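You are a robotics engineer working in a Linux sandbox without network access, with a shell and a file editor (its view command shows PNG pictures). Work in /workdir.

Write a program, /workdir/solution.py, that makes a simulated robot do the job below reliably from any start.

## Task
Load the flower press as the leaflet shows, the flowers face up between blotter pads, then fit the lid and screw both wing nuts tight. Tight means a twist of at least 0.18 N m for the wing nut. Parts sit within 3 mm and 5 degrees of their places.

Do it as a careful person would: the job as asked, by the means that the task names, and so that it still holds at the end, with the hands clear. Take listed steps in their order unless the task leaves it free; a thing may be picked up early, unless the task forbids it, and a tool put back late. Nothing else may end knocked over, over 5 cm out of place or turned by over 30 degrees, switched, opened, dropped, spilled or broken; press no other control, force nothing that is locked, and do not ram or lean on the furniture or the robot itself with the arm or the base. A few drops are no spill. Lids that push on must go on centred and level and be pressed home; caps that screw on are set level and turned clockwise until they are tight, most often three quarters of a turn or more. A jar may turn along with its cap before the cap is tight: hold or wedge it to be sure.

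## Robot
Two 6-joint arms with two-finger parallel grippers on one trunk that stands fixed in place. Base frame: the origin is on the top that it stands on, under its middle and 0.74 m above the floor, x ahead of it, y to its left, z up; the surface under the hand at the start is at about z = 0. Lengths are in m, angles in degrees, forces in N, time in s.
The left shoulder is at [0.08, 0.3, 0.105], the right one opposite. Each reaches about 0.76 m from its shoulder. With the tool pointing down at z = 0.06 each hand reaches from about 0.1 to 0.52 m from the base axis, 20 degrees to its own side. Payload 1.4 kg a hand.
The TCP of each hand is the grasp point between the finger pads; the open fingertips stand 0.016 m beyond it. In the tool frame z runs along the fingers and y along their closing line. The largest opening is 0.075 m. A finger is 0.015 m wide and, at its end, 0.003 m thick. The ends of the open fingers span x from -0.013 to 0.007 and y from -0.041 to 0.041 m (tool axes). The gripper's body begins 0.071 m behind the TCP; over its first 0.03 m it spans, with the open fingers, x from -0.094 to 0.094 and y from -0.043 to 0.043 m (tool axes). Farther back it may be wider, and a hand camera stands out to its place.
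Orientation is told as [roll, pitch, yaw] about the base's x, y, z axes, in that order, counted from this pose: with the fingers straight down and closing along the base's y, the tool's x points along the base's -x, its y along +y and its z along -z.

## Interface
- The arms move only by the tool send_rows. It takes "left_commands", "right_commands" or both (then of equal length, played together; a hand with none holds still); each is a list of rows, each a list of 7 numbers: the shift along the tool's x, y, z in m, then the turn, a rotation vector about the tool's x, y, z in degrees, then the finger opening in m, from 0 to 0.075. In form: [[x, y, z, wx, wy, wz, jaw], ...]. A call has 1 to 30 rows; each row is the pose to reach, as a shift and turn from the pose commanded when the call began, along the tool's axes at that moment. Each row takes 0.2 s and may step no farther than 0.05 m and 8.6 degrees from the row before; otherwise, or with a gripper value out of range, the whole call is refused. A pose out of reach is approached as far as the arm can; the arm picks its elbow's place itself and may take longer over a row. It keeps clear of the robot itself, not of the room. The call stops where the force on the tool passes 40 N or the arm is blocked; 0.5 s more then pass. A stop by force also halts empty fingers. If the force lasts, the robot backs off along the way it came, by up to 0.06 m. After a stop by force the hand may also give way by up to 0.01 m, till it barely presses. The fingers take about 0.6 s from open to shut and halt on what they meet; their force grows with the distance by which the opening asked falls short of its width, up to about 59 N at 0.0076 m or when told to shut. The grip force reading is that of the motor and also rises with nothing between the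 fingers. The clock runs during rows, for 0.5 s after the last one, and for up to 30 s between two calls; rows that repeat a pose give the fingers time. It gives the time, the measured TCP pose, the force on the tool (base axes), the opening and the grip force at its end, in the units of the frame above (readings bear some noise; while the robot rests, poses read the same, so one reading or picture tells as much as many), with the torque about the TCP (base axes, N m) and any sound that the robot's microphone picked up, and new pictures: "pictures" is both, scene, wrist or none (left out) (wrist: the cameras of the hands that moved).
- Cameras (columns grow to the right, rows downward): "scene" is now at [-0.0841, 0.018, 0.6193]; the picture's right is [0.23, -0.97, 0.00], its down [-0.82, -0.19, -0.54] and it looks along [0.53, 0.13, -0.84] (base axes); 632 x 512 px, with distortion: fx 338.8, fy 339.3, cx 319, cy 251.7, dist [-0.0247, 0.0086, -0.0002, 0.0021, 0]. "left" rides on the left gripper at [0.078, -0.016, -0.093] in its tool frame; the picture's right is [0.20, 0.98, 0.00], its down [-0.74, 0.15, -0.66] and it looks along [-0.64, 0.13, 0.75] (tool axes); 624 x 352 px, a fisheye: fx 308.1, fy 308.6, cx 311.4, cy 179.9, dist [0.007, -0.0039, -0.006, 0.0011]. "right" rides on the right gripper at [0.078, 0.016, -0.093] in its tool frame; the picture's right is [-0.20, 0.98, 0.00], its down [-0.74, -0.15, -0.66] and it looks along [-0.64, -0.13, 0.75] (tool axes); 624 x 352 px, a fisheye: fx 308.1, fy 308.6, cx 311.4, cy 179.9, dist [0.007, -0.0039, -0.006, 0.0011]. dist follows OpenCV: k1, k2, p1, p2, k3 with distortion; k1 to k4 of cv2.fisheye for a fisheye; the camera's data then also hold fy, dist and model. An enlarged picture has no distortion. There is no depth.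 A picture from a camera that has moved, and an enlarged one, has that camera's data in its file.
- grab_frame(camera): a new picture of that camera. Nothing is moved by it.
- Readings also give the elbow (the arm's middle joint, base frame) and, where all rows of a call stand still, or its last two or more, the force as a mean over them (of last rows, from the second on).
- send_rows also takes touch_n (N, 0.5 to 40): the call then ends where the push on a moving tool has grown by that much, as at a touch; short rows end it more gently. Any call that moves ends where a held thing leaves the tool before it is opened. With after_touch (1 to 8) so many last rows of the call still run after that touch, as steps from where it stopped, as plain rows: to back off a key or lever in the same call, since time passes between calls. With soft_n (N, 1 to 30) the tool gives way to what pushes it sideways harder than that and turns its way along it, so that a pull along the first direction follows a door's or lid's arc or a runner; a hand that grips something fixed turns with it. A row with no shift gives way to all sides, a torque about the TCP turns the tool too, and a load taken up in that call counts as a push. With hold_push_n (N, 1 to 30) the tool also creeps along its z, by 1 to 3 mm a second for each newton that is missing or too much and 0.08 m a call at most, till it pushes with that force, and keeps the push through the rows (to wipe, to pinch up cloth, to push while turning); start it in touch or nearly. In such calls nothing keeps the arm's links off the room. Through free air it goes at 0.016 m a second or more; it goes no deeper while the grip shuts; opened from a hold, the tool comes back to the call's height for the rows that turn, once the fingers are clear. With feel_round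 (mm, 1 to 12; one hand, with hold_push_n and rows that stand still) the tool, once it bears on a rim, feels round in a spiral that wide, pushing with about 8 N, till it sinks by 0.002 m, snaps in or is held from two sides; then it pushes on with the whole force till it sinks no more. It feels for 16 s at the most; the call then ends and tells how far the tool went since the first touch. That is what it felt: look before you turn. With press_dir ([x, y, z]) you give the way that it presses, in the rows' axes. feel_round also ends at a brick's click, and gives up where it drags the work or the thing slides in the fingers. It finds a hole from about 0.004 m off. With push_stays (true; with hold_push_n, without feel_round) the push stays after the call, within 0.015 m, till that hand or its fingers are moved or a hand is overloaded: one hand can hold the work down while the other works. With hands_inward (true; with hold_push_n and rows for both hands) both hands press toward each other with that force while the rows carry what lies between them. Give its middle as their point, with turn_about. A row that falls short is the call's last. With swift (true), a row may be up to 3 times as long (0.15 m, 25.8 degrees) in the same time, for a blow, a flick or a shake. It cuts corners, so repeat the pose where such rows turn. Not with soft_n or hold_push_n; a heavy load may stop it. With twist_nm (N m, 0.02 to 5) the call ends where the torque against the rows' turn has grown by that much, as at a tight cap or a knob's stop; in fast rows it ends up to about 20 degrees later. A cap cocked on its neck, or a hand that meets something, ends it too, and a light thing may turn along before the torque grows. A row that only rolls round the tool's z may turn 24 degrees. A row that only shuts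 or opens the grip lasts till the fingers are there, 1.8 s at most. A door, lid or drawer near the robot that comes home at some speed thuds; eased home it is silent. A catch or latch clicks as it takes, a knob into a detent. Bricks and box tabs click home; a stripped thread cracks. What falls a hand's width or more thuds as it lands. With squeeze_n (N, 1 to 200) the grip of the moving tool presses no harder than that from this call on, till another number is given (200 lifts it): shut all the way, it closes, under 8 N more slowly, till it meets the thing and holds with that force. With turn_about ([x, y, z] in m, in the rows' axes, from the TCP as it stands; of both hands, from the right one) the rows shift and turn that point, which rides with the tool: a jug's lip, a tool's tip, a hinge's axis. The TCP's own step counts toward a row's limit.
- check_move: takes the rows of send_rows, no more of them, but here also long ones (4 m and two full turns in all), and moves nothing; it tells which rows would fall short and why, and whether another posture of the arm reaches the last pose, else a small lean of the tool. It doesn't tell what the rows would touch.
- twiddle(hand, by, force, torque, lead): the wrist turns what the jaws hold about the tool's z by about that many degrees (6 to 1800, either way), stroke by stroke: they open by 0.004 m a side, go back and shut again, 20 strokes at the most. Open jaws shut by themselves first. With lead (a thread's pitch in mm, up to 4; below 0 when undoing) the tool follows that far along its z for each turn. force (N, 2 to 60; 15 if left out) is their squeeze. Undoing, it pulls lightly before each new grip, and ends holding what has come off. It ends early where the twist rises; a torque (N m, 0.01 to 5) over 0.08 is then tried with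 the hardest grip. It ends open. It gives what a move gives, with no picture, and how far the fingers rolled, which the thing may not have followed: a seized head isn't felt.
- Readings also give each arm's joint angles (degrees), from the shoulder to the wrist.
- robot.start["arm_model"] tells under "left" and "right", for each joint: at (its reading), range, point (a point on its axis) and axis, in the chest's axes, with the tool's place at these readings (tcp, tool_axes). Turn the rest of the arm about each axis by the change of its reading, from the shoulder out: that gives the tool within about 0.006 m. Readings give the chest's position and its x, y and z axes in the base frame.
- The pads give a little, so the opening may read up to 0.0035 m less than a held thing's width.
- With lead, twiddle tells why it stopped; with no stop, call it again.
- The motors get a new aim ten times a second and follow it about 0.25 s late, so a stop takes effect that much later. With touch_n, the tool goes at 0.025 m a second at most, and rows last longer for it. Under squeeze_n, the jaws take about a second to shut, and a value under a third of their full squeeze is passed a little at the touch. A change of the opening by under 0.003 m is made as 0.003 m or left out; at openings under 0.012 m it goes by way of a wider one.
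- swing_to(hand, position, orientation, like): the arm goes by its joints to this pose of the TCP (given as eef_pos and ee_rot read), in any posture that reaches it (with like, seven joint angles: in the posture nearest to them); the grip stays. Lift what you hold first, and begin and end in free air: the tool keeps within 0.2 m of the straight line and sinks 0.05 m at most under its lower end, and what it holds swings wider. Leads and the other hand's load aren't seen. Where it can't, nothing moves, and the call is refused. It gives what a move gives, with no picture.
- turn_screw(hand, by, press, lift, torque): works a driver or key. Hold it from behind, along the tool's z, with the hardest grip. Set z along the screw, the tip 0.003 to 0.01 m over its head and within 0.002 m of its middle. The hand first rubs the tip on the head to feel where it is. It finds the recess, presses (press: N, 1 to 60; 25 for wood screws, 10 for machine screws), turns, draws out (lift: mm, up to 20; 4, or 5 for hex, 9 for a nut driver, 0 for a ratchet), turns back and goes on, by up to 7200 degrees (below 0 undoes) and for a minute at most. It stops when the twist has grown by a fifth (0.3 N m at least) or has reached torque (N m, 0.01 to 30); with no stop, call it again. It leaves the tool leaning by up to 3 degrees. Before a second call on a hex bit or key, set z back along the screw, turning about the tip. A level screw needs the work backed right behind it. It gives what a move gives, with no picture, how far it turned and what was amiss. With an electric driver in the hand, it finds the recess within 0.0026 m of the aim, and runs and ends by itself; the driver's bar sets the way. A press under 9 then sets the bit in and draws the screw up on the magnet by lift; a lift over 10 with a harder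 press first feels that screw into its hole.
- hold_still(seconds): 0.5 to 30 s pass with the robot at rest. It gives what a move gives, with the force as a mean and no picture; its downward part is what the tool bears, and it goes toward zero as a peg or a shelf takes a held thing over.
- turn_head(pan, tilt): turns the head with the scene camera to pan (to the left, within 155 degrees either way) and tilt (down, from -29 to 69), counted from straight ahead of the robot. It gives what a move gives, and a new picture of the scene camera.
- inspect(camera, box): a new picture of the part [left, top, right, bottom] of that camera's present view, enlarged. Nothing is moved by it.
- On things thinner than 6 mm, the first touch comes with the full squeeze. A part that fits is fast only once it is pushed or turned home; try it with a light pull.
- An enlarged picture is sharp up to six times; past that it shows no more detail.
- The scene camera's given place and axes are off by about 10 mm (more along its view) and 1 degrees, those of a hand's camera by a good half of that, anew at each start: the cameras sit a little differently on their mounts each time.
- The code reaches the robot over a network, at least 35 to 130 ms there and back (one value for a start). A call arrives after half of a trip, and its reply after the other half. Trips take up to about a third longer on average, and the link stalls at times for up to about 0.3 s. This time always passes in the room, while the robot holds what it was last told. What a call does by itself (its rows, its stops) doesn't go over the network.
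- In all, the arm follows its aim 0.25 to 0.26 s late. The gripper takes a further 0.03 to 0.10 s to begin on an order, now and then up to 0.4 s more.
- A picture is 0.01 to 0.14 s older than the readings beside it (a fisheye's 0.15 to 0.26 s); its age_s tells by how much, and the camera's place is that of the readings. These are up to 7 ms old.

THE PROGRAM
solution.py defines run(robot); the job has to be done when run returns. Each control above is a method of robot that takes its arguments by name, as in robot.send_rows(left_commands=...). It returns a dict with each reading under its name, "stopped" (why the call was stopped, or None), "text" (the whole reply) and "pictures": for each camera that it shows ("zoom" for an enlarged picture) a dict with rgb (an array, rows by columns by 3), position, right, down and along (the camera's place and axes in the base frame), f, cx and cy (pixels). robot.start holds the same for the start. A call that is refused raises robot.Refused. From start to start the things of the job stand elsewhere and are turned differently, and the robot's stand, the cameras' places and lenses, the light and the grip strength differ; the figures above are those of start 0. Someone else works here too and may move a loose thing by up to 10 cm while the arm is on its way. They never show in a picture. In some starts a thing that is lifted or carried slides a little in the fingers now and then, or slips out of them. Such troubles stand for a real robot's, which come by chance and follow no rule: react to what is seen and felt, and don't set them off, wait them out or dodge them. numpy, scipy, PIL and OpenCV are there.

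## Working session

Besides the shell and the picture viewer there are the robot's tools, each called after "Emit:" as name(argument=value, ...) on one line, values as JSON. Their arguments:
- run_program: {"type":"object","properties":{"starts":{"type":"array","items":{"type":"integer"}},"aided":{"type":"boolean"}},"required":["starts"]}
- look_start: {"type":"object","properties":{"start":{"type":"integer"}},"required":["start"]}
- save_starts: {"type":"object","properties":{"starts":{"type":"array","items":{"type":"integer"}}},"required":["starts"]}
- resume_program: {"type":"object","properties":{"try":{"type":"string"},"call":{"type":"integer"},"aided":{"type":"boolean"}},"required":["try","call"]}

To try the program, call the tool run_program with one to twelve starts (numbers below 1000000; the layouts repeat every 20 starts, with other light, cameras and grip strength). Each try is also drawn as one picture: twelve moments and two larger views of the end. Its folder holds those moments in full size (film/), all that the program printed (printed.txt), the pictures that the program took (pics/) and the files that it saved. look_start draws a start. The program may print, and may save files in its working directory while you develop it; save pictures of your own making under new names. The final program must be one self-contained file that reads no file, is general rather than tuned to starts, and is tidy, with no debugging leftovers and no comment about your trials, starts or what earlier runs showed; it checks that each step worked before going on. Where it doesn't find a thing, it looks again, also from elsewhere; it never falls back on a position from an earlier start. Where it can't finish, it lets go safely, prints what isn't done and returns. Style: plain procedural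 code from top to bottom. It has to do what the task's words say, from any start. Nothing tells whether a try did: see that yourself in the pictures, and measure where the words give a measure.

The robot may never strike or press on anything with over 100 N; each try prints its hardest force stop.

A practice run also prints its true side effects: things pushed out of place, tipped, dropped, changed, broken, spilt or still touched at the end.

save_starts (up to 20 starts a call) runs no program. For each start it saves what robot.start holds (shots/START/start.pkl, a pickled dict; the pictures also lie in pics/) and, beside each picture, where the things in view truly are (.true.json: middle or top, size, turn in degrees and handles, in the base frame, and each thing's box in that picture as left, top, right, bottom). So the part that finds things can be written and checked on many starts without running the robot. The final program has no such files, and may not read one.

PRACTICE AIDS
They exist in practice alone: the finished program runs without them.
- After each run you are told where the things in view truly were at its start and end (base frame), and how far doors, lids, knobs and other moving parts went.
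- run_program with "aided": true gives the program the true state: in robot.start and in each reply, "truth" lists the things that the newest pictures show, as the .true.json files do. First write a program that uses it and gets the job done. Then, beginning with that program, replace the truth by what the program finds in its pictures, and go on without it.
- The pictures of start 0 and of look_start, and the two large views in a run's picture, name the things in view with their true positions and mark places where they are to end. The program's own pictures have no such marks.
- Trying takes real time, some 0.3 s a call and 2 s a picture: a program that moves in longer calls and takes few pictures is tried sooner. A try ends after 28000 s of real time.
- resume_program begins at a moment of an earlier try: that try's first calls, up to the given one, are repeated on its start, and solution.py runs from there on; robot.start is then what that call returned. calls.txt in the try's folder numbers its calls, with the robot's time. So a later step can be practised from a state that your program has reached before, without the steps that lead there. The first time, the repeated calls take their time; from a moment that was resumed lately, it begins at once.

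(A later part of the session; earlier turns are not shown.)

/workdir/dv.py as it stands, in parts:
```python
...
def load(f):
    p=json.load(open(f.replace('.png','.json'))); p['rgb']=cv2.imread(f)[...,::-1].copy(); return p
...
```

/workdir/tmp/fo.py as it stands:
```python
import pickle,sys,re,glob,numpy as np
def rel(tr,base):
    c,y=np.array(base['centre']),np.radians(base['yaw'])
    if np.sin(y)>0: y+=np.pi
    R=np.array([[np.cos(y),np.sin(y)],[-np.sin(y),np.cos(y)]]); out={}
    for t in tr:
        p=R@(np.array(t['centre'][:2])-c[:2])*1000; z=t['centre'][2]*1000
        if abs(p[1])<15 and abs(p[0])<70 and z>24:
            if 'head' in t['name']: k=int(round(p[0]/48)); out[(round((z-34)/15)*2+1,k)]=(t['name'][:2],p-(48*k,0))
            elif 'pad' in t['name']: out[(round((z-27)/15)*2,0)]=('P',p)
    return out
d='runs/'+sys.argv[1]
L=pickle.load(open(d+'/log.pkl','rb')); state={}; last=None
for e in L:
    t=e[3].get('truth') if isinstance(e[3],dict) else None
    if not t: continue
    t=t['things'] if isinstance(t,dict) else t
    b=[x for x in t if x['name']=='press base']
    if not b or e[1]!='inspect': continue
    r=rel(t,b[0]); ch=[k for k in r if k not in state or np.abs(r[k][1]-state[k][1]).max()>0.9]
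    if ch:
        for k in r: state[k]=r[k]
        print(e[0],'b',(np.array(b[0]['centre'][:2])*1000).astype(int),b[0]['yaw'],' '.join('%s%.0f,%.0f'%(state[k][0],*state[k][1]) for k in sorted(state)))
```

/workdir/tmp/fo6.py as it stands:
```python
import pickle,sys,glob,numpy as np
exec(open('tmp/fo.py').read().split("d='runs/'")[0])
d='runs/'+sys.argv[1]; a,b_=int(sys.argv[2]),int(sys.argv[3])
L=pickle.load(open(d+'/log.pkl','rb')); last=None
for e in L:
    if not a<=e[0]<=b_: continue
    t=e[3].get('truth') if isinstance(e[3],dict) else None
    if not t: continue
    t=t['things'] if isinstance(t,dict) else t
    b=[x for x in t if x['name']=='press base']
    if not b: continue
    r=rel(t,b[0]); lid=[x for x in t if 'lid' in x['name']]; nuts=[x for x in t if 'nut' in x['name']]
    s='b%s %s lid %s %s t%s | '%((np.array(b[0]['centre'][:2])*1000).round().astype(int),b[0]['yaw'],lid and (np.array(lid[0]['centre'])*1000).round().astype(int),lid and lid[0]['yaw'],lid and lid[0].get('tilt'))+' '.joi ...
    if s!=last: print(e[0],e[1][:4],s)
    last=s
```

```bash
cd /workdir; cat tmp/st.py; python3 tmp/st.py 049 1.8 | cut -c1-200 | head -70; grep -n "def stack_top" -A8 src/*.py
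```

```text
# per-stroke table: flower movement against the rest of the stack
import pickle,sys,glob,re,numpy as np
def world(t):
    t=t['things'] if isinstance(t,dict) else t
    b=[x for x in t if x['name']=='press base']
    if not b: return None
    c,y=np.array(b[0]['centre']),np.radians(b[0]['yaw'])
    if np.sin(y)>0: y+=np.pi
    R=np.array([[np.cos(y),np.sin(y)],[-np.sin(y),np.cos(y)]]); out={}
    for q in t:
        p=R@(np.array(q['centre'][:2])-c[:2])*1000; z=q['centre'][2]*1000
        if 'head' in q['name'] and abs(p[1])<25 and abs(p[0])<75 and z>24: out[(round((z-34)/15),int(round(p[0]/48)))]=(p,q['yaw']-np.degrees(y))
    return out
def resid(a,b):
    ks=[k for k in a if k in b]
    if len(ks)<7: return {}
    D=np.array([b[k][0]-a[k][0] for k in ks]); X=np.array([k[1] for k in ks],float)
    w=np.ones(len(ks))
    for _ in range(8):
        mx=np.average(D[:,0],weights=w); A=np.c_[np.ones(len(ks)),X]; co=np.linalg.lstsq(A*np.sqrt(w)[:,None],D[:,1]*np.sqrt(w),rcond=None)[0]
        r=D-np.c_[np.full(len(ks),mx),A@co]; w=1/np.maximum(np.linalg.norm(r,axis=1),0.5)
    dy=np.array([(b[k][1]-a[k][1]+180)%360-180 for k in ks]); dy-=np.median(dy)
    return {k:(r[i],dy[i]) for i,k in enumerate(ks)}
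def strokes(d):
    L={e[0]:e for e in pickle.load(open(d+'/log.pkl','rb'))}
    W={n:world(e[3]['truth']) for n,e in L.items() if isinstance(e[3],dict) and e[3].get('truth')}
    W={n:w for n,w in W.items() if w and len(w)>=8}
    rows=[]; side=0; slope=None; g=None; top=None
    ck=sorted(glob.glob(d+'/ck_lid*.pkl'))
    if not ck: return rows
    top=pickle.load(open(ck[0],'rb'))[1]['top']*1000
    for l in open(d+'/dbg.txt'):
        m=re.match(r'\[(\d+) (\d+)s\] (.*)',l)
        if not m: continue
        n,t,s=int(m.group(1)),int(m.group(2)),m.group(3)
        if s.startswith('SCREW'): side=int(s.split()[1])
        elif s.startswith('lid ') and 'slope' in s:
            slope=float(s.split()[-1])
            if rows and rows[-1]['after'] is None: rows[-1]['after']=slope
        elif s.startswith('width'): g=(n,t)
        elif s.startswith('turned') and side and g:
            f=s.replace('[',' ').replace(']',' ').split()
            a=max([k for k in W if k<g[0]],default=None); b=min([k for k in W if k>n+1],default=None)
            close=any(len(L[k][2].get('left_commands',[]))==2 and 'twist_nm' not in L[k][2] for k in range(g[0]+1,n) if k in L and k==g[0]+1)
            rows.append(dict(n=n,side=side,z=float(f[4]),top=top,tip=float(f[-1]),free=f[1],before=slope,after=None,t=t-g[1],close=close,r=resid(W[a],W[b]) if a and b else {}))
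            g=(n+2,t)
    return rows
if __name__=='__main__':
  for d in sorted(glob.glob('runs/%s*'%sys.argv[1])):
    R=strokes(d)
    if not R: continue
    print(d,'top %.1f'%R[0]['top'])
    for r in R:
        big=' '.join('%d,%+d:(%.0f %.0f|%.0f)'%(*k,*v[0],v[1]) for k,v in r['r'].items() if np.linalg.norm(v[0])>1.5 or abs(v[1])>3)
        if r['z']<r['top']+float(sys.argv[2]) or big: print(' ',r['n'],'%+d'%r['side'],'z%.1f'%(r['z']-r['top']),'tip%.1f'%(r['tip']-r['top']),'B' if r['close'] else '-',r['free'][0],'%ds'%r['t'],r['before'],'>',r['after'],big)
runs/049_start72 top 86.4
  648 +1 z1.6 tip4.8 - T 41s None > None 
  693 -1 z1.5 tip5.8 - T 43s None > None 
  706 +1 z1.2 tip4.4 - T 42s None > None 
  719 -1 z1.0 tip5.0 - T 43s None > None 
  732 +1 z0.7 tip5.0 - T 42s None > None 
  743 -1 z0.6 tip3.9 - T 40s None > None 
  758 +1 z0.2 tip4.3 - T 50s None > None 
  771 -1 z0.1 tip2.6 B T 55s None > None 
  784 +1 z-0.3 tip3.3 B T 49s None > None 
  801 -1 z-0.4 tip3.3 B T 51s None > None 
  813 +1 z-0.8 tip2.9 B F 18s None > None 
  834 -1 z-0.9 tip2.2 B F 21s None > None 
runs/049_start73 top 86.4
  573 +1 z1.5 tip4.2 - T 45s None > None 
  616 -1 z1.8 tip4.4 - T 37s None > None 
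  622 -1 z1.2 tip4.8 - T 41s None > None 
  633 +1 z1.0 tip4.5 - T 45s None > None 
  645 -1 z0.8 tip3.7 - T 44s None > None 
  660 +1 z0.6 tip4.7 - T 46s None > None 
  671 -1 z0.2 tip3.5 - T 47s None > None 
  686 +1 z0.1 tip3.5 B T 53s None > None 
  702 -1 z-0.3 tip2.1 B F 24s None > None 
  734 +1 z-0.4 tip3.5 B T 52s None > None 
  747 -1 z-0.5 tip2.9 B T 58s None > None 
  756 -1 z-0.9 tip1.7 B F 30s None > None 
  776 +1 z-0.9 tip2.9 B T 28s None > None 
  785 +1 z-1.1 tip1.9 B F 39s None > None 
runs/049_start74 top 86.4
  565 +1 z1.6 tip4.0 - T 46s None > None 
  608 -1 z1.7 tip5.0 - T 38s None > None 
  616 -1 z1.2 tip4.9 - T 39s None > None 
  628 +1 z1.0 tip4.3 - T 52s None > None 
  639 -1 z0.8 tip4.2 - T 23s None > None 
  647 -1 z0.5 tip3.6 - T 40s None > None 
  658 +1 z0.5 tip3.4 - T 46s None > None 
  673 -1 z0.1 tip3.9 B T 60s None > None 
  688 +1 z-0.0 tip3.2 B T 55s None > None 
  701 -1 z-0.3 tip2.4 B T 59s None > None 
  716 +1 z-0.5 tip3.0 B T 58s None > None 
  729 -1 z-0.8 tip1.6 B T 62s None > None 
  741 +1 z-1.0 tip2.5 B F 21s None > None 
  760 -1 z-1.3 tip1.4 B F 19s None > None 
runs/049_start75 top 86.5
  525 +1 z1.3 tip4.3 - T 42s None > None 
  564 -1 z1.7 tip5.3 - T 42s None > None 
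  570 -1 z1.1 tip4.3 - T 36s None > None 
  581 +1 z0.8 tip4.5 - T 42s None > None 
  594 -1 z0.7 tip4.4 - T 21s None > None 
  602 -1 z0.5 tip3.5 - T 45s None > None 
  613 +1 z0.3 tip4.0 - T 42s None > None 
  628 -1 z-0.0 tip2.4 B T 68s None > None 
  641 +1 z-0.2 tip2.1 B T 53s None > None 
  654 -1 z-0.5 tip2.6 B T 54s None > None 
  669 +1 z-0.7 tip2.2 B T 61s None > None 
  682 -1 z-1.0 tip1.1 B T 62s None > None 
  694 +1 z-1.2 tip2.7 B F 24s None > None 
  716 -1 z-1.5 tip1.7 B F 22s None > None 
runs/049_start76 top 86.4
  572 +1 z1.5 tip5.3 - T 38s None > None 
  610 -1 z1.7 tip5.4 - T 48s None > None 
  616 -1 z1.0 tip3.8 - T 30s None > None 
  627 +1 z1.0 tip5.0 - T 42s None > None 
  638 -1 z0.7 tip4.8 - T 31s None > None 
  649 +1 z0.5 tip3.4 - T 41s None > None 
  662 -1 z0.4 tip4.2 - T 36s None > None 
  674 +1 z-0.0 tip3.2 B T 37s None > None 
  687 -1 z-0.1 tip2.7 B T 63s None > None 
  702 +1 z-0.2 tip3.3 B T 54s None > None 
  715 -1 z-0.5 tip2.2 B T 58s None > None 
src/60_slabs.py:17:def stack_top():
src/60_slabs.py-18-    return RESTING_TOP["base"] + job.stack
src/60_slabs.py-19-
src/60_slabs.py-20-
src/60_slabs.py-21-def find_press():
src/60_slabs.py-22-    """Looks for a press that has been moved, by the slab on its top."""
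src/60_slabs.py-23-    for look in lookouts():
src/60_slabs.py-24-        loose = [T for poses in job.slabs.values() for T in poses]
src/60_slabs.py-25-        for fit in find_slabs(look, job.top_kind, 2, loose, stack_top(), 0.45):
```

```bash
cd /workdir; python3 tmp/st.py 049 1.8 | cut -c1-200 | sed 's/None > None//' | tail -n +71; python3 tmp/fo6.py 049_start77 560 760 | cut -c1-150 | awk 'NR%3==0'
```

```text
  728 +1 z-0.7 tip2.5 B T 60s  
  744 -1 z-1.0 tip2.2 B F 21s  
  763 +1 z-1.2 tip2.6 B F 21s  
runs/049_start77 top 86.9
  527 +1 z1.2 tip3.8 - T 44s  
  537 +1 z0.8 tip3.8 - T 45s  
  560 -1 z1.7 tip5.2 - T 47s  
  568 -1 z1.1 tip4.0 - T 42s  
  574 -1 z0.6 tip4.6 - T 36s  
  591 -1 z0.3 tip4.0 - T 25s  
  602 +1 z0.3 tip2.9 - T 45s  
  613 -1 z0.2 tip3.3 - T 49s  
  624 +1 z-0.2 tip3.0 - T 60s  
  637 -1 z-0.3 tip3.9 - F 33s  
  650 +1 z-0.6 tip2.7 B T 26s  
  663 -1 z-0.7 tip2.5 B T 60s  
  678 +1 z-0.8 tip1.9 B F 66s  
  697 -1 z-1.1 tip2.0 B F 20s  
runs/049_start78 top 86.0
  610 -1 z1.7 tip4.6 - T 43s  
  625 +1 z1.4 tip4.1 - T 38s  
  638 -1 z1.2 tip5.1 - T 37s  
  651 +1 z0.9 tip4.4 - T 40s  
  662 -1 z0.7 tip3.2 - T 40s  
  681 +1 z0.4 tip3.1 B T 58s  
  693 -1 z0.2 tip3.5 B F 19s  
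  719 -1 z0.0 tip2.8 B T 49s  
  732 +1 z-0.1 tip2.7 B T 60s  
  746 -1 z-0.4 tip1.7 B F 30s  
  766 +1 z-0.6 tip3.2 B F 20s  
runs/049_start79 top 87.1
  520 +1 z1.8 tip4.6 - T 31s  
  528 +1 z1.2 tip5.8 - T 41s  
  536 +1 z0.7 tip4.7 - T 48s  
  567 -1 z1.5 tip4.9 - T 45s  
  575 -1 z0.9 tip5.3 - T 46s  
  581 -1 z0.1 tip4.8 - T 14s  
  592 +1 z0.2 tip4.2 - T 47s  
  603 -1 z-0.0 tip2.2 - T 37s  
  614 +1 z-0.3 tip2.8 - T 46s  
  625 -1 z-0.4 tip3.3 - T 61s  
  642 +1 z-0.7 tip2.0 B T 67s  
  656 -1 z-0.9 tip2.8 B F 17s  
  679 -1 z-1.0 tip2.7 B T 45s  
  694 +1 z-1.2 tip1.2 B T 56s  
  707 -1 z-1.4 tip2.0 B T 65s  
  720 +1 z-1.7 tip1.8 B T 64s  
  732 -1 z-1.9 tip1.5 B F 24s  
  751 +1 z-2.2 tip0.4 B F 24s  
runs/049_start80 top 86.8
  614 +1 z1.5 tip4.7 - T 45s  
  622 +1 z0.9 tip4.9 - T 41s  
  667 -1 z1.6 tip5.4 - T 45s  
  673 -1 z1.1 tip4.2 - T 42s  
  684 -1 z0.6 tip3.5 - T 31s  
  699 +1 z0.4 tip3.1 - T 43s  
  710 -1 z0.1 tip2.6 - T 37s  
  723 +1 z-0.1 tip3.7 - T 47s  
  738 -1 z-0.4 tip2.4 B T 57s  
  753 +1 z-0.6 tip3.0 B T 63s  
  768 -1 z-1.0 tip2.3 B T 59s  
  781 +1 z-1.1 tip2.0 B T 55s  
  795 -1 z-1.5 tip1.7 B F 22s  
  813 +1 z-1.6 tip1.2 B F 25s  
runs/049_start81 top 86.6
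  611 +1 z1.6 tip5.4 - T 44s  
  619 +1 z1.1 tip3.1 - T 41s  
  650 -1 z1.5 tip3.8 - T 41s  
  658 -1 z1.0 tip4.9 - T 39s  
  671 +1 z0.6 tip4.9 - T 41s  
  682 -1 z0.6 tip3.8 - T 19s  
  688 -1 z0.4 tip4.2 - T 43s  
  701 +1 z0.3 tip4.3 - T 50s  2,+1:(-4 -1|0)
  714 -1 z-0.1 tip2.6 B T 67s  2,+1:(-6 -1|0)
  727 +1 z-0.2 tip2.1 B T 51s  
  741 -1 z-0.5 tip2.4 B F 19s  
  771 +1 z-0.7 tip1.9 B T 53s  
  783 -1 z-0.8 tip1.7 B T 49s  
  790 -1 z-1.1 tip2.3 B F 19s  
  819 +1 z-1.2 tip2.1 B F 23s  
  837 -1 z-1.3 tip2.4 B F 16s  
runs/049_start82 top 86.7
  514 +1 z1.7 tip4.8 - T 36s  
  522 +1 z1.3 tip5.1 - T 50s  
  559 -1 z1.3 tip4.4 - T 50s  
  565 -1 z0.8 tip4.5 - T 34s  
  578 +1 z0.7 tip4.1 - T 47s  
  589 -1 z0.6 tip5.1 - T 31s  
  597 -1 z0.3 tip3.7 - T 49s  
  608 +1 z0.2 tip4.4 - T 50s  
  619 -1 z-0.2 tip3.0 - T 39s  
  632 +1 z-0.3 tip2.4 B T 57s  
  647 -1 z-0.7 tip2.4 B T 50s  
  660 +1 z-0.8 tip2.0 B T 52s  
  675 -1 z-1.2 tip1.7 B T 53s  
  691 +1 z-1.3 tip2.6 B F 20s  
  710 -1 z-1.7 tip0.5 B F 19s  
runs/049_start83 top 86.3
  547 +1 z1.6 tip5.2 - T 46s  
  592 -1 z1.3 tip4.4 - T 33s  
  603 +1 z1.1 tip5.1 - T 39s  
  614 -1 z0.8 tip4.5 - T 17s  
  620 -1 z0.6 tip4.4 - T 42s  
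  635 +1 z0.6 tip3.7 - T 46s  
  646 -1 z0.2 tip3.1 - T 38s  
  659 +1 z0.1 tip2.5 B T 51s  
  672 -1 z-0.2 tip3.4 B T 52s  
  687 +1 z-0.4 tip1.8 B T 63s  
  700 -1 z-0.7 tip2.2 B T 57s  
  712 +1 z-0.9 tip2.1 B F 23s  
  731 -1 z-1.2 tip2.0 B F 18s  
568 send b[325 123] -92.0 lid [325 123  81] -92.0 t0 | y-0,-1 y1,0 y1,-0 p2,0 p2,0 p1,1 p2,-1 p1,0 p1,1 | 96/-115
574 send b[325 123] -92.0 lid [325 123  81] -92.0 t0 | y-0,0 y1,1 y1,-0 p2,1 p2,0 p1,1 p2,0 p1,0 p1,1 | 96/-115
602 send b[324 123] -93.0 lid [324 123  81] -93.0 t0 | y-0,-1 y1,1 y1,1 p2,1 p2,0 p1,1 p2,-0 p1,0 p1,1 | 96/66
623 send b[324 123] -93.0 lid [324 123  81] -93.0 t0 | y-0,-1 y1,0 y1,1 p2,1 p2,0 p1,1 p2,-0 p1,0 p1,1 | 96/66
637 send b[324 123] -93.0 lid [324 122  81] -94.0 t0 | y-0,0 y1,0 y1,1 p3,1 p2,0 p2,1 p3,1 p2,0 p0,1 | 95/-86
651 send b[324 123] -93.0 lid [324 122  81] -93.0 t0 | y-0,-1 y1,0 y1,1 p3,1 p2,0 p2,1 p3,1 p2,0 p0,1 | 95/-159
663 send b[324 123] -93.0 lid [324 122  80] -93.0 t0 | y-0,0 y1,0 y1,1 p3,1 p2,1 p2,1 p3,1 p2,1 p0,1 | 95/-159
676 send b[324 124] -93.0 lid [324 122  80] -93.0 t0 | y1,1 y2,0 y2,-0 p4,1 p3,0 p2,-0 p4,1 p3,0 p1,1 | 95/-159
679 send b[324 123] -93.0 lid [324 122  80] -94.0 t0 | y-0,0 y1,0 y1,-0 p3,2 p2,0 p1,1 p3,1 p2,0 p0,1 | 95/35
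696 send b[324 124] -93.0 lid [324 122  80] -94.0 t0 | y1,1 y2,0 y2,-0 p3,2 p3,0 p2,-0 p4,1 p3,0 p1,1 | 95/35
```

```bash
cd /workdir; cat > tmp/fl81.py <<'E'
import pickle,sys,numpy as np
d='runs/049_start81'
L=pickle.load(open(d+'/log.pkl','rb')); last=None
for e in L:
    if not 686<=e[0]<=728: continue
    t=e[3].get('truth') if isinstance(e[3],dict) else None
    if not t: continue
    t=t['things'] if isinstance(t,dict) else t
    s=[ {k:v for k,v in x.items() if k not in('box','handles')} for x in t if 'head' in x['name'] and x['centre'][2]>0.055]
    s=' | '.join('%s %s %s %s %s'%(x['name'][:10],x['centre'],x.get('size'),x['yaw'],x.get('tilt')) for x in s)
    print(e[0],e[1][:6],'t=%.1f'%e[3].get('time',0),s if s!=last else '', e[3].get('left_contact_force'))
    last=s
E
python3 tmp/fl81.py | cut -c1-330
```

```text
686 inspec t=0.0 pink daisy [0.326, 0.123, 0.064] [0.038, 0.038, 0.009] 27.0 0 | pink daisy [0.324, 0.076, 0.064] [0.038, 0.038, 0.009] -61.0 0 | pink daisy [0.326, 0.17, 0.064] [0.038, 0.038, 0.009] 138.0 0 None
687 send_r t=1693.0 pink daisy [0.326, 0.123, 0.064] [0.038, 0.038, 0.009] 27.0 0 | pink daisy [0.324, 0.075, 0.064] [0.038, 0.038, 0.009] -61.0 0 | pink daisy [0.327, 0.17, 0.064] [0.038, 0.038, 0.009] 137.0 0 [0.7, -0.7, 0.2]
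688 send_r t=1704.0 pink daisy [0.326, 0.123, 0.064] [0.038, 0.038, 0.009] 26.0 0 | pink daisy [0.324, 0.076, 0.064] [0.038, 0.038, 0.009] -61.0 0 | pink daisy [0.327, 0.17, 0.064] [0.038, 0.038, 0.009] 137.0 0 [0.9, 0.7, 0.3]
689 send_r t=1705.4  [1.0, 0.2, 0.5]
690 send_r t=1709.7  [0.2, -0.6, 0.8]
691 send_r t=1714.5  [-0.6, 0.4, -0.5]
692 inspec t=0.0  None
693 send_r t=1718.5  [-0.6, 1.3, -0.8]
694 inspec t=0.0  None
695 send_r t=1720.2  [0.5, -1.3, -0.6]
696 send_r t=1725.0  [-0.3, 2.9, -1.4]
697 inspec t=0.0  None
698 send_r t=1727.8  [-1.7, 2.6, -1.7]
699 inspec t=0.0  None
700 send_r t=1729.3 pink daisy [0.326, 0.123, 0.064] [0.038, 0.038, 0.009] 26.0 0 | pink daisy [0.324, 0.077, 0.064] [0.038, 0.038, 0.009] -61.0 0 | pink daisy [0.327, 0.171, 0.064] [0.038, 0.038, 0.009] 137.0 0 [-2.2, 2.2, -0.1]
701 send_r t=1739.0 pink daisy [0.326, 0.124, 0.064] [0.038, 0.038, 0.009] 26.0 0 | pink daisy [0.323, 0.081, 0.064] [0.038, 0.038, 0.009] -61.0 0 | pink daisy [0.327, 0.172, 0.064] [0.038, 0.038, 0.009] 137.0 0 [-1.0, 0.2, 0.2]
702 send_r t=1740.3  [-1.5, 1.1, -1.3]
703 send_r t=1744.6  [0.9, 0.4, 0.3]
704 send_r t=1748.2  [1.3, -1.4, -0.5]
705 inspec t=0.0  None
706 send_r t=1753.6  [0.0, -0.4, -0.8]
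707 inspec t=0.0  None
708 send_r t=1755.3  [0.0, 0.1, -0.6]
709 send_r t=1760.6  [-1.6, 1.5, -0.6]
710 inspec t=0.0  None
711 send_r t=1762.1 pink daisy [0.326, 0.124, 0.064] [0.038, 0.038, 0.009] 27.0 0 | pink daisy [0.323, 0.081, 0.064] [0.038, 0.038, 0.009] -61.0 0 | pink daisy [0.327, 0.172, 0.064] [0.038, 0.038, 0.009] 137.0 0 [-2.5, 0.9, 0.1]
712 send_r t=1763.2 pink daisy [0.326, 0.124, 0.064] [0.038, 0.038, 0.009] 27.0 0 | pink daisy [0.323, 0.082, 0.064] [0.038, 0.038, 0.009] -61.0 0 | pink daisy [0.327, 0.172, 0.064] [0.038, 0.038, 0.009] 137.0 0 [-1.5, 1.6, 9.4]
713 send_r t=1773.7 pink daisy [0.326, 0.124, 0.064] [0.038, 0.038, 0.009] 27.0 0 | pink daisy [0.322, 0.087, 0.064] [0.038, 0.038, 0.009] -61.0 0 | pink daisy [0.327, 0.173, 0.064] [0.038, 0.038, 0.009] 137.0 0 [-0.3, 0.0, 12.2]
714 send_r t=1774.7  [-1.1, -0.6, -0.9]
715 send_r t=1775.9  [0.0, -0.1, -0.2]
716 send_r t=1779.1  [-1.0, 0.6, 0.9]
717 send_r t=1784.1  [0.6, 0.5, 0.7]
718 inspec t=0.0  None
719 send_r t=1788.0  [-0.6, 2.0, -1.9]
720 inspec t=0.0  None
721 send_r t=1790.0  [0.1, -1.2, 0.0]
722 send_r t=1795.2  [-2.3, 2.5, -2.0]
723 inspec t=0.0  None
724 send_r t=1796.8 pink daisy [0.326, 0.125, 0.064] [0.038, 0.038, 0.009] 26.0 0 | pink daisy [0.322, 0.087, 0.064] [0.038, 0.038, 0.009] -62.0 0 | pink daisy [0.327, 0.173, 0.064] [0.038, 0.038, 0.009] 137.0 0 [-1.8, 2.5, 0.3]
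725 send_r t=1797.8  [-0.1, -0.7, 11.8]
726 send_r t=1809.2 pink daisy [0.326, 0.125, 0.064] [0.038, 0.038, 0.009] 27.0 0 | pink daisy [0.323, 0.087, 0.064] [0.038, 0.038, 0.009] -61.0 0 | pink daisy [0.327, 0.173, 0.064] [0.038, 0.038, 0.009] 137.0 0 [-3.2, 4.7, 7.5]
727 send_r t=1811.6  [-2.5, 2.7, 0.0]
728 send_r t=1813.4  [0.3, 0.4, 0.8]
```

```bash
cd /workdir; cat src/90_run.py; cat tmp/epilogue.py; ls runs/049_start81 | head -30; cat runs/049_start81/printed.txt | tail -5
```

```text
# ---------------------------------------------------------------- the job

def take_stock():
    """Notes where the kit lies, once the arms are calibrated."""
    job.stack, job.top, job.top_kind = 0.0, RESTING_TOP["base"], "base"
    job.layer, job.things, job.nuts_on, job.failures = [], [], {}, []
    job.wanted = {**{colour: 3 for colour in LAYERS}, "nut": 2}
    base, lid = (next(mark.T for mark in job.marks if mark.kind == kind) for kind in ("base", "lid"))
    set_press(base)
    job.slabs = {"lid": [lid], "pad": [fit.T for fit in find_slabs(scene_view, "pad", 4, [base, lid])]}
    places = np.array([T[:2, 3] for T in [base, lid, *job.slabs["pad"]]])
    job.back = places[:, 0].max() + 0.047, places[:, 1].min() - 0.25
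    survey(scene_view)
    map_board()


def get_ready(robot):
    set_up(robot)
    first_survey()
    calibrate()
    take_stock()


def check_press():
    """Makes sure that the lid lies level on the full stack, with a nut down on each end and no flower outside."""
    view = look_at_press()
    for side, nut in job.nuts_on.items():
        if fit_nut(view, level(*bolt_tip(side)[:2], nut.z, 0), THREADED, floors=[nut.z]).cover < 0.5:
            raise Trouble("a wing nut is not on its bolt")
    fit = fit_top(view, "lid")
    dbg("end lid %.2f" % fit.share, mm(gap(fit.T, raised(job.press, job.stack))))
    if fit.share < 0.6 or tilt(fit.T) > 4 * DEG:
        raise Trouble("the lid does not lie level")
    hide(view, apply(job.press, box_corners(0.105, 0.02, job.stack, job.stack + 0.02)))
    if any(spots(view, colour, job.press[:3, 3], (0.12, 0.12), BOARD_TOP + 0.005, 0.017, 0.5) for colour in LAYERS):
        raise Trouble("a flower has come out of the press")


def withdraw():
    """Lets go of everything and takes both hands clear."""
    for arm in getattr(job, "arms", ()):
        try:
            if not arm.parked:
                back_off(arm)
                park(arm)
        except (Mishap, job.robot.Refused):
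            print("The %s hand could not be taken all the way aside." % arm.name)


def run(robot):
    steps = [("finding the kit", get_ready, robot)]
    for colour in LAYERS:
        steps += [("the pad under the %s flowers" % colour, add_slab, "pad"),
                  ("the %s flowers" % colour, add_flowers, colour)]
    steps += [("the top pad", add_slab, "pad"), ("the lid", add_slab, "lid"), ("the wing nuts", add_nuts),
              ("the last check", check_press)]
    for index, (_, step, *arguments) in enumerate(steps):
        try:
            step(*arguments)
        except (Trouble, Mishap, robot.Refused) as trouble:
            print("Stopped: %s. Not done: %s." % (trouble, ", ".join(name for name, *_ in steps[index:])))
            break
    else:
        print("The press is loaded and both wing nuts are tight.")
    withdraw()


# ---------------------------------------------------------------- development log
import os, pickle, time, traceback
_T0, _F, _NV = time.time(), [None], [0]
class Rec:
    def __init__(s,robot):
        s.r=robot; s.start=robot.start; s.Refused=robot.Refused; s.n=0; s.log=[]
    def __getattr__(s,name):
        f=getattr(s.r,name)
        def g(**kw):
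            r=f(**kw); s.n+=1
            s.log.append((s.n,name,kw,{k:v for k,v in r.items() if k not in('pictures','text')}))
            if r.get('stopped'): dbg('!! call',s.n,name,r.get('stopped'))
            return r
        return g
def dbg(*a):
    if _F[0] is None: _F[0]=open('dbg.txt','a')
    print('[%d %ds]'%(getattr(getattr(job,'robot',None),'n',0),time.time()-_T0),*a,file=_F[0],flush=True)
def checkpoint(name):
    pickle.dump((job.robot.n,{k:v for k,v in vars(job).items() if k!='robot'}),open('ck_%s.pkl'%name,'wb')); dbg('CHECKPOINT',name)
def keep(tag,view,**kw):
    os.makedirs('views',exist_ok=True); _NV[0]+=1
    d={k:v for k,v in vars(view).items() if k in('lens','T')}; d['rgb']=(view.rgb-4).astype(np.uint8); d['clear']=view.clear>0.5
    d['tint']=(float(np.log(view.rgb[0,0,0]/view.rgb[0,0,1])-view.red[0,0]),float(np.log(view.rgb[0,0,1]/view.rgb[0,0,2])-view.yellow[0,0]))
    pickle.dump((d,kw),open('views/%04d_%03d_%s.pkl'%(job.robot.n,_NV[0],tag),'wb'))
def mm(g): return (np.asarray(g)*np.r_[[1000]*3,[1/DEG]*3][:len(g)]).round(2)
def _spy(name,fn):
    f=globals()[name]
    def g(*a,**k):
        r=f(*a,**k); fn(r,*a,**k); return r
    globals()[name]=g
_spy('take_stock',lambda r:(dbg('misfit',np.sort(job.misfit)[-6:].round(1),'median %.1f'%np.median(job.misfit)),checkpoint('cal')))
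_spy('add_slab',lambda r,kind:checkpoint('%s%d'%(kind,round(job.stack*1000))))
_spy('add_flowers',lambda r,colour:checkpoint('%s_%d'%(colour,job.robot.n)))
_sd=screw_down
def screw_down(side,z):
    dbg('SCREW',side,'%.1f'%(z*1000)); _sd(side,z); checkpoint('nut_%d'%job.robot.n)
_run=run
def run(robot):
    np.set_printoptions(precision=4,suppress=True,linewidth=200)
    R=Rec(robot)
    try: _run(R)
    except Exception: dbg(traceback.format_exc()); print(traceback.format_exc()[-300:])
    pickle.dump(R.log,open('log.pkl','wb')); dbg('end cpu',time.process_time())
calls.txt
ck_cal.pkl
ck_lid63.pkl
ck_nut_515.pkl
ck_nut_574.pkl
ck_nut_621.pkl
ck_nut_660.pkl
ck_nut_673.pkl
ck_nut_690.pkl
ck_nut_703.pkl
ck_nut_716.pkl
ck_nut_729.pkl
ck_nut_760.pkl
ck_nut_773.pkl
ck_nut_809.pkl
ck_nut_827.pkl
ck_nut_844.pkl
ck_pad21.pkl
ck_pad36.pkl
ck_pad51.pkl
ck_pad6.pkl
ck_pink_433.pkl
ck_purple_283.pkl
ck_yellow_164.pkl
dbg.txt
film
film.png
log.pkl
pics
printed.txt
The press is loaded and both wing nuts are tight.
```

```bash
cd /workdir; cat src/00_head.py src/10_geom.py src/20_arm.py
```

```text
"""Loads the flower press as its leaflet shows, fits the lid and screws both wing nuts tight.

The arms' readings are off by some degrees, so the program first calibrates arms and cameras on the
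parts, whose shapes it knows. The left hand then does the work at the press; the right hand passes
it the flowers that lie beyond its reach.
"""
from itertools import product
from types import SimpleNamespace as Bag

import cv2
import numpy as np
from scipy.ndimage import gaussian_filter1d, map_coordinates
from scipy.optimize import least_squares, nnls
from scipy.spatial import cKDTree
from scipy.spatial.transform import Rotation

DEG = np.pi / 180
UP = np.array([0.0, 0.0, 1.0])

# The kit, in metres. Slabs are given as half length, half width and thickness.
LAYERS = ("yellow", "purple", "pink")
SLAB = {"base": (0.105, 0.040, 0.015), "pad": (0.100, 0.028, 0.006), "lid": (0.105, 0.029, 0.012)}
BOARD_TOP = 0.008
RESTING_TOP = {"base": 0.023, "pad": 0.022, "lid": 0.020}
BOLT_X, BOLT_R, BOLT_TOP, HOLE_R = 0.083, 0.003, 0.096, 0.0042
SPOT_PITCH, SPOT_R = 0.048, 0.02075
FLOWER_R, FLOWER_H, HEART_R, HEART_Z = 0.019, 0.009, 0.0052, 0.0073
FLOWER_RINGS, BACK_RINGS = ((0.0194, 0.002), (0.01825, 0.0058)), ((0.0105, 0.009), (0.012, 0.007))
HUB_R, HUB_H, WING_HALF = 0.0073, 0.0085, 0.0015
WING = ((0.0074, 0.0018), (0.0134, 0.0045), (0.0165, 0.0131), (0.0163, 0.0166), (0.010, 0.0181), (0.0061, 0.0099))

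# The robot.
JOINTS = [0, 1, 3, 4, 5, 6]
TIP = 0.016
FINGER_END = (0.0055, 0.002)
WRIST = (-0.0445, 0.0, -0.166)
HAND_CORNERS = np.array([(0, 0, TIP), (-0.094, 0, -0.071), (0.094, 0, -0.071)])
OPEN, FLOWER_JAW, NUT_JAW, WING_JAW = 0.075, 0.054, 0.046, 0.06
TRAVEL_Z = 0.128

# Fingers that are told to shut may crush a flower, however light the squeeze; a fixed opening bounds their travel.
FLOWER_PINCH = 0.0355

# Friction and play are mastered by bringing each joint to rest from the same side, the way of RUN_UP.
RUN_UP = np.array([1.0, 1.0, 1.0, -1.0, 1.0, 1.0])
LEAD = np.array([0.7, 0.6, 0.5, 0.5, 0.8, 1.0]) * DEG
SHORT = np.array([0.03, 0.08, 0.05, 0.05, 0.05, 0.05]) * DEG
SIDEWAYS = np.array([True, False, False, False, True, True])

job = Bag()


class Trouble(Exception):
    """A step that could not be done."""


class Mishap(Exception):
    """An attempt that went wrong and may be made again."""


# ---------------------------------------------------------------- geometry

def spin(vector):
    return cv2.Rodrigues(np.array(vector, float))[0]


def spin_vector(R):
    axis = np.array([R[2, 1] - R[1, 2], R[0, 2] - R[2, 0], R[1, 0] - R[0, 1]]) / 2
    sine, cosine = np.linalg.norm(axis), (R[0, 0] + R[1, 1] + R[2, 2] - 1) / 2
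    if sine < 1e-4:
        return axis if cosine > 0 else cv2.Rodrigues(np.ascontiguousarray(R))[0].ravel()
    return axis * np.arctan2(sine, cosine) / sine


def pose(R=np.eye(3), p=(0, 0, 0)):
    T = np.eye(4)
    T[:3, :3], T[:3, 3] = R, p
    return T


def inverse(T):
    return pose(T[:3, :3].T, -T[:3, :3].T @ T[:3, 3])


def apply(T, points):
    return np.asarray(points, float) @ T[:3, :3].T + T[:3, 3]


def nudged(T, twist):
    """The pose shifted, and turned about its own origin, along the base's axes."""
    return pose(spin(twist[3:]) @ T[:3, :3], T[:3, 3] + twist[:3])


def gap(goal, T):
    return np.r_[goal[:3, 3] - T[:3, 3], spin_vector(goal[:3, :3] @ T[:3, :3].T)]


def raised(T, dz):
    return pose(T[:3, :3], T[:3, 3] + dz * UP)


def level(x, y, z, yaw):
    return pose(spin(yaw * UP), (x, y, z))


def heading(T):
    return np.arctan2(T[1, 0], T[0, 0])


def facing(T):
    """The way that a hand's camera faces."""
    return np.arctan2(-T[0, 1], T[1, 1])


def tilt(T):
    return np.arccos(min(1.0, abs(T[2, 2])))


def wrap(angle, period=2 * np.pi):
    return (angle + period / 2) % period - period / 2


def unit(v):
    return v / (np.linalg.norm(v, axis=-1, keepdims=True) + 1e-12)


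def apart(a, b):
    return float(np.hypot(a[0] - b[0], a[1] - b[1]))


def squared(axes):
    U, _, V = np.linalg.svd(np.array(axes, float).T)
    return U @ V


def hand_axes(yaw, lean=0.0, roll=0.0):
    """Fingers down, the hand's camera facing along yaw; lean swings the fingertips that way."""
    return spin(yaw * UP) @ spin([0, -lean, 0]) @ spin([roll, 0, 0]) @ np.diag([-1.0, 1.0, -1.0])


# ---------------------------------------------------------------- arms

# An arm's errors: joint offsets, sag for each metre of lever, the camera's twist, the stand's shift and tilt.
ERROR_MEAN = np.r_[np.zeros(6), np.array([1, 0, 4, 5]) * DEG, np.zeros(11)]
ERROR_SPREAD = np.r_[np.full(6, 2 * DEG), np.array([1, 1.5, 3, 3]) * DEG, np.full(3, 0.004), np.full(3, 0.8 * DEG),
                     np.full(3, 0.008), np.full(2, 1 * DEG)]
PLAY = np.array([0.2, 0, 0, 0.2, 0.2, 0.2]) * DEG


def make_arm(name, start):
    """An arm as it truly stands; its model is the arm as readings and commands take it."""
    given, chest = start["arm_model"][name], np.array(start["chest position"])
    model = Bag(zero=np.array(given["at"])[JOINTS] * DEG, points=np.array(given["point"])[JOINTS] + chest,
                axes=unit(np.array(given["axis"])[JOINTS]),
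                home=pose(squared(given["tool_axes"]), np.array(given["tcp"]) + chest))
    arm = Bag(name=name, model=model, zero=model.zero, limits=np.array(given["range"])[JOINTS] * DEG,
              command=model.home, motor=model.zero.copy(), slack=np.zeros(6),
              lag=np.array([[-0.6, -1.6, -1.2, -1.0, -0.9, -1.1], [0.55, 1.1, 1.1, 1.0, 1.0, 1.1]]) * DEG,
              mount=inverse(model.home) @ camera_pose(start["pictures"][name]),
              lens=lens_of(start["pictures"][name]), jaw=OPEN, width=OPEN, tint=None, reply={}, tips=[], in_step=True,
              parked=False, primed=False)
    set_errors(arm, ERROR_MEAN.copy())
    return arm


def stand(arm, errors):
    foot = pose(p=arm.model.points[0])
    return nudged(foot, np.r_[errors[16:21], 0]) @ inverse(foot)


def set_errors(arm, errors):
    T = stand(arm, errors)
    arm.errors, arm.home = errors, T @ arm.model.home
    arm.points, arm.axes = apply(T, arm.model.points), arm.model.axes @ T[:3, :3].T
    arm.eye = nudged(arm.mount, errors[10:16])


def chain(arm, q):
    """The tool's pose at these joint angles, and each joint's place and axis."""
    R, p, places, axes = np.eye(3), np.zeros(3), [], []
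    for point, axis, turn in zip(arm.points, arm.axes, q - arm.zero):
        places.append(R @ point + p)
        axes.append(R @ axis)
        R = R @ spin(axis * turn)
        p = places[-1] - R @ point
    return pose(R, p) @ arm.home, np.array(places), np.array(axes)


def jacobian(point, places, axes):
    return np.vstack([np.cross(axes, point - places).T, axes.T])


def solve(arm, T, seed):
    """The joint angles nearest to the seed that give this pose, or None."""
    q = seed.copy()
    for _ in range(40):
        here, places, axes = chain(arm, q)
        miss = gap(T, here)
        if np.abs(miss).max() < 2e-6:
            return q
        J = jacobian(here[:3, 3], places, axes)
        step = np.linalg.solve(J.T @ J + 1e-6 * np.eye(6), J.T @ miss)
        q += step * min(1.0, 0.4 / np.abs(step).max())
    return None


def bend(arm, q, errors):
    """By how much the links stand off their motors, play aside."""
    T, places, axes = chain(arm.model, q)
    lever = np.cross(axes[1:5], apply(T, (-0.02, 0, -0.06)) - places[1:5]) @ -UP
    return errors[:6] + np.r_[0, errors[6:10] * lever, 0]


def links(arm, motor, slack, errors):
    return motor + bend(arm, motor, errors) + PLAY * slack


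def posture(arm):
    return links(arm, arm.motor, arm.slack, arm.errors)


def tool(arm):
    """Where the tool truly is."""
    return chain(arm, posture(arm))[0]


def within_limits(arm, q, margin=2.5 * DEG):
    motor = q - arm.errors[:6]
    return bool(np.all(motor > arm.limits[:, 0] + margin) and np.all(motor < arm.limits[:, 1] - margin)
                and motor[2] > 24 * DEG)


def azimuth(arm, place):
    return np.arctan2(place[1] - arm.points[0][1], place[0] - arm.points[0][0])


def reach(arm, T, margin=2.5 * DEG):
    """The elbow-up posture for a pose of the tool, or None if the arm cannot take it."""
    wrist, camera = apply(T, [WRIST, (0.1, 0, -0.09)])
    if apart(wrist, arm.points[0]) < 0.145 + 0.2 * margin or apart(camera, arm.points[0]) < 0.075 + 0.2 * margin:
        return None
    way, sense = azimuth(arm, wrist), np.sign(arm.axes[[0, 5], 2])
    seed = np.array([way * sense[0], 0.3, 1.5, 1.3, np.pi / 2, wrap(facing(T) - way) * sense[1]])
    q = solve(arm, T, seed)
    return q if q is not None and within_limits(arm, q, margin) else None


def in_reach(arm, poses):
    return [T for T in poses if reach(arm, T) is not None]


def leaned(arm, T, most, point=(0, 0, TIP), margin=2.5 * DEG):
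    """The pose, leaned outward about a point of the tool no more than the arm needs; or None."""
    pivot = apply(T, point)
    axis = unit(np.cross(pivot - arm.points[0], UP))
    for lean in np.arange(0, most + 1e-6, 1.5 * DEG):
        R = spin(axis * lean) @ T[:3, :3]
        candidate = pose(R, pivot - R @ point)
        if reach(arm, candidate, margin) is not None:
            return candidate
    return None


def read_pose(reply, name):
    roll, pitch, yaw = np.array(reply[name + "_ee_rot"]) * DEG
    return pose(hand_axes(yaw, -pitch, roll), reply[name + "_eef_pos"])


def take_reading(arm, reply):
    rough = np.array(reply[arm.name + "_joint angles"])[JOINTS] * DEG
    picture = (reply.get("pictures") or {}).get(arm.name)
    read = camera_pose(picture) @ inverse(arm.mount) if picture else read_pose(reply, arm.name)
    motor = solve(arm.model, read, rough)
    if motor is None or np.abs(motor - rough).max() > 0.5 * DEG:
        motor = rough
    arm.slack = np.clip(arm.slack - (motor - arm.motor) / PLAY.max(), -1, 1)
    arm.motor, arm.width, arm.reply = motor, reply[arm.name + "_width"], reply


def send_rows(arm, rows, **options):
    """Plays rows with one hand. A stop sets the commands of both arms back to where they stand."""
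    reply = job.robot.send_rows(**{arm.name + "_commands": rows}, **options)
    take_reading(arm, reply)
    if reply["stopped"]:
        for each in job.arms:
            each.command, each.in_step = read_pose(reply, each.name), False
    return reply


def send(arm, commands, jaws=None, **options):
    """Plays joint commands as rows, with more rows between those that lie too far apart."""
    jaws = [arm.jaw] * len(commands) if jaws is None else jaws
    steps, last, arm.parked, arm.primed = [], arm.command, False, False
    for q, jaw in zip(commands, jaws):
        T = chain(arm.model, np.clip(q, arm.limits[:, 0] + 0.1 * DEG, arm.limits[:, 1] - 0.1 * DEG))[0]
        way = gap(T, last)
        turn = spin_vector(last[:3, :3].T @ T[:3, :3])
        widest = 23 if np.linalg.norm(way[:3]) < 1e-6 and np.hypot(*turn[:2]) < 1e-5 else 8.4
        count = int(max(np.linalg.norm(way[:3]) / 0.048, np.linalg.norm(turn) / (widest * DEG))) + 1
        steps += [(nudged(last, way * k / count), jaw) for k in range(1, count + 1)]
        last = T
    for first in range(0, len(steps), 30):
        rows, begin = [], arm.command
        for T, jaw in steps[first:first + 30]:
            local = inverse(arm.command) @ T
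            rows.append([float(v) for v in (*local[:3, 3], *spin_vector(local[:3, :3]) / DEG, jaw)])
        extra = {k: v for k, v in options.items() if k != "pictures" or first + 30 >= len(steps)}
        reply = send_rows(arm, rows, **extra)
        arm.command, arm.jaw = T, jaw
        if reply["stopped"] or any("out of reach" in key for key in reply):
            arm.command = nearest_on_way([begin] + [T for T, _ in steps[first:first + 30]], read_pose(reply, arm.name))
            arm.in_step = False
            return False
    return True


def nearest_on_way(way, T):
    """Where a stop leaves the command: on the rows' line, as far along as the tool got."""
    poses = [nudged(a, gap(b, a) * share) for a, b in zip(way, way[1:]) for share in np.linspace(0, 1, 11)]
    return min(poses, key=lambda P: np.linalg.norm(gap(P, T) * [1, 1, 1, 0.1, 0.1, 0.1]))


def get_in_step(arm):
    """After a stop, makes sure of the commanded pose by naming it outright. It needs free air."""
    if not arm.in_step:
        T = chain(arm.model, arm.motor + lag_along(arm, 0))[0]
        angles = Rotation.from_matrix(T[:3, :3] @ hand_axes(0)).as_euler("xyz", degrees=True)
        try:
            reply = job.robot.swing_to(hand=arm.name, position=T[:3, 3].tolist(), orientation=angles.tolist())
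            take_reading(arm, reply)
            arm.command, arm.in_step = T, True
        except job.robot.Refused:
            pass


def motor_for(arm, q, direction):
    """The motor angles that bring the links to q, coming along the direction."""
    return q - bend(arm, q - arm.errors[:6], arm.errors) + PLAY * direction


def lag_along(arm, direction):
    """How far a command must lead its motor to overcome friction; midway for a joint at rest."""
    return arm.lag.mean(0) + direction * (arm.lag[1] - arm.lag[0]) / 2


def commands_for(arm, path):
    """Joint commands that make the links follow a path in spite of friction and play."""
    commands, at, motor, direction = [], posture(arm), arm.motor, np.zeros(6)
    for q in path:
        moves = np.abs(q - at) > 0.08 * DEG
        direction = np.where(moves, np.sign(q - at), direction)
        motor = np.where(moves, motor_for(arm, q, direction), motor)
        at = np.where(moves, q, at)
        commands.append(motor + lag_along(arm, direction))
    return commands, motor, direction


def route(arm, start, goal, step):
    """Postures from one to another, with the tool on a straight line that bends round the arm's own foot."""
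    a, b, foot = chain(arm, start)[0][:3, 3], chain(arm, goal)[0][:3, 3], arm.points[0]
    count = int(max(np.linalg.norm(b - a) / step, np.abs(goal - start).max() / (7.5 * DEG))) + 1
    path, nearest = [], min(0.2, apart(a, foot), apart(b, foot))
    for share in np.arange(1, count + 1) / count:
        rough, place = start + share * (goal - start), a + share * (b - a)
        place += unit((place - foot) * [1, 1, 0]) * max(0, nearest - apart(place, foot))
        q = solve(arm, pose(chain(arm, rough)[0][:3, :3], place), rough)
        path.append(q if q is not None and within_limits(arm, q, 1.5 * DEG) else rough)
    return path


def run_up(arm, q):
    """Commands that back every joint off and bring it to q from the same side as always."""
    motor = motor_for(arm, q, RUN_UP)
    back = motor - RUN_UP * 0.9 * DEG + lag_along(arm, -RUN_UP)
    end = motor + lag_along(arm, RUN_UP)
    ramp = [end - RUN_UP * short * DEG for short in (0.9, 0.6, 0.3, 0, 0, 0)]
    return [back, back] + ramp + [motor + lag_along(arm, 0)], motor


def learn_lag(arm, motor, direction, rate):
    miss = np.clip(motor - arm.motor, -0.5 * DEG, 0.5 * DEG)
    arm.lag[0] += rate * miss * (direction < 0)
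    arm.lag[1] += rate * miss * (direction > 0)


def posture_for(arm, T):
    q = reach(arm, T, 1.2 * DEG)
    if q is None:
        raise Mishap("the %s hand cannot reach %s" % (arm.name, T[:3, 3].round(3)))
    return q


def play(arm, commands, jaw=None, **options):
    if not send(arm, commands, None if jaw is None else [jaw] * len(commands), **options):
        raise Mishap(arm.reply["stopped"] or "the %s hand fell short" % arm.name)


def path_through(arm, goals, step):
    postures = [posture(arm)] + [posture_for(arm, T) for T in goals]
    return [q for start, goal in zip(postures, postures[1:]) for q in route(arm, start, goal, step)]


def move(arm, goals, step=0.035, exact=False, **options):
    """Takes the tool through these poses. An exact move ends with a run-up, which needs free air."""
    path = path_through(arm, goals, step)
    if exact:
        ending, motor = run_up(arm, path[-1])
        play(arm, commands_for(arm, path[:-1])[0] + ending, **options)
        arm.slack, arm.primed = -RUN_UP, True
        learn_lag(arm, motor, RUN_UP, 0.6)
    else:
        commands, motor, direction = commands_for(arm, path)
        play(arm, commands + [commands[-1]] * 2 + [motor + lag_along(arm, 0)], **options)


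def above(arm, goal, rise):
    """A pose over the goal from which every joint comes to it the way of the run-up."""
    q = posture_for(arm, goal)
    lead = RUN_UP * (q - posture_for(arm, raised(goal, rise)))
    return chain(arm, q - RUN_UP * np.maximum(lead, LEAD))[0]


def glide(arm, way):
    """Turns the joints on by these angles the way of the run-up, first those that move the tool sideways."""
    way = np.where(way > 0.04 * DEG, way, 0)
    motor, commands = arm.motor, []
    for part in (way * SIDEWAYS, way * ~SIDEWAYS) if way.max() > DEG else (way,):
        motor, last = motor + RUN_UP * part, np.minimum(part, 0.9 * DEG)
        shares = np.linspace(1, 0, int(np.ceil((part - last).max() / DEG)) + 1)[1:]
        shorts = [last + share * (part - last) for share in shares]
        shorts += [np.minimum(last, short * DEG) for short in (0.6, 0.3) if short * DEG < last.max()] + [0, 0, 0]
        commands += [motor + lag_along(arm, RUN_UP * (part > 0)) - RUN_UP * short for short in shorts]
    play(arm, commands + [motor + lag_along(arm, 0)])
    arm.primed = True
    if np.abs(motor - arm.motor).max() < 0.7 * DEG:
        learn_lag(arm, motor, RUN_UP * (way > 0), 0.4)


def approach(arm, goal, tolerance, rise=0.012, point=(0, 0, TIP), span=0.02):
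    """Brings a point that rides with the tool down to its goal; span is the lever on which yaw counts."""
    weights, work, q = np.array([1, 1, 0.7, 0.015, 0.015, span]), pose(p=point), posture_for(arm, goal)
    for attempt in range(5):
        if attempt or not arm.primed or min(RUN_UP * (q - posture(arm))) < -0.05 * DEG:
            lift = goal[2, 3] + rise - tool(arm)[2, 3]
            move(arm, [raised(tool(arm), lift)] * int(lift > 0.004) + [above(arm, goal, rise)], 0.006, exact=True)
        step = RUN_UP * (motor_for(arm, q, RUN_UP) - arm.motor) - SHORT
        for glides in range(6):
            glide(arm, step)
            T, places, axes = chain(arm, posture(arm))
            miss = weights * gap(goal @ work, T @ work)
            dbg("   glide", (step / DEG).round(2), mm(miss / weights))
            if miss[2] < (-0.003 if glides else -0.007) or glides and np.hypot(*miss[:2]) > 0.005:
                raise Mishap("the hand has met something")
            if np.linalg.norm(miss) < tolerance:
                return
            J = weights[:, None] * jacobian((T @ work)[:3, 3], places, axes) * RUN_UP
            step = nnls(np.vstack([J, np.diag([0.03, 0.06, 0.06, 0.02, 0.015, 0.005])]), np.r_[miss, np.zeros(6)])[0]
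            step[step < 0.045 * DEG] = 0
            if np.linalg.norm(J @ step - miss) > min(0.8 * np.linalg.norm(miss), 1.2 * tolerance):
                break
        if np.linalg.norm(miss) < tolerance * (1.25 + 0.25 * attempt):
            return
    if np.linalg.norm(miss) > 3.5 * tolerance:
        raise Mishap("the hand would not come to its place")


def way_up(arm, T, z):
    """Poses that lift the tool to a height; straight up for as long as the arm can."""
    radial = (T[:3, 3] - arm.points[0]) * [1, 1, 0]
    easier, pull, way = unit(radial) * np.sign(0.25 - np.linalg.norm(radial)), 0.0, []
    for dz in np.linspace(0, z - T[2, 3], max(0, int((z - T[2, 3]) / 0.028 + 0.85)) + 1)[1:]:
        for more in np.arange(0, 0.12, 0.008):
            lifted = pose(T[:3, :3], T[:3, 3] + dz * UP + (pull + more) * easier)
            if reach(arm, lifted) is not None:
                way, pull = way + [lifted], pull + more
                break
    return way


def travel(arm, goal, height=None, **options):
    """Goes up, across and down to the goal."""
    height = job.travel_z if height is None else height
    if arm.parked:
        get_in_step(arm)
    move(arm, way_up(arm, tool(arm), height) + way_up(arm, goal, height)[::-1] + [goal], **options)


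def set_jaw(arm, opening, **options):
    """Opens or shuts the fingers with the arm at rest."""
    send_rows(arm, [[0.0] * 6 + [opening]] * 2, **options)
    arm.jaw = opening
    return arm.width


def is_shut(arm):
    return arm.jaw <= FLOWER_PINCH


def lift(arm):
    """Takes the hand up to the height at which it travels, as far as it gets."""
    way = way_up(arm, tool(arm), job.travel_z)
    try:
        if way:
            move(arm, way, step=0.015)
    except Mishap:
        pass
    get_in_step(arm)


def park(arm):
    """Takes the hand to its own side, out of the scene camera's way and above what lies there."""
    foot = arm.points[0] * [1, 1, 0]
    goal = (pose(hand_axes(35 * DEG), foot + (0.10, 0.20, job.travel_z)) if arm is job.left
            else pose(hand_axes(-15 * DEG, 15 * DEG), foot + (0.30, -0.09, 0.19)))
    if not arm.parked:
        travel(arm, goal, step=0.04)
        arm.parked = True
```

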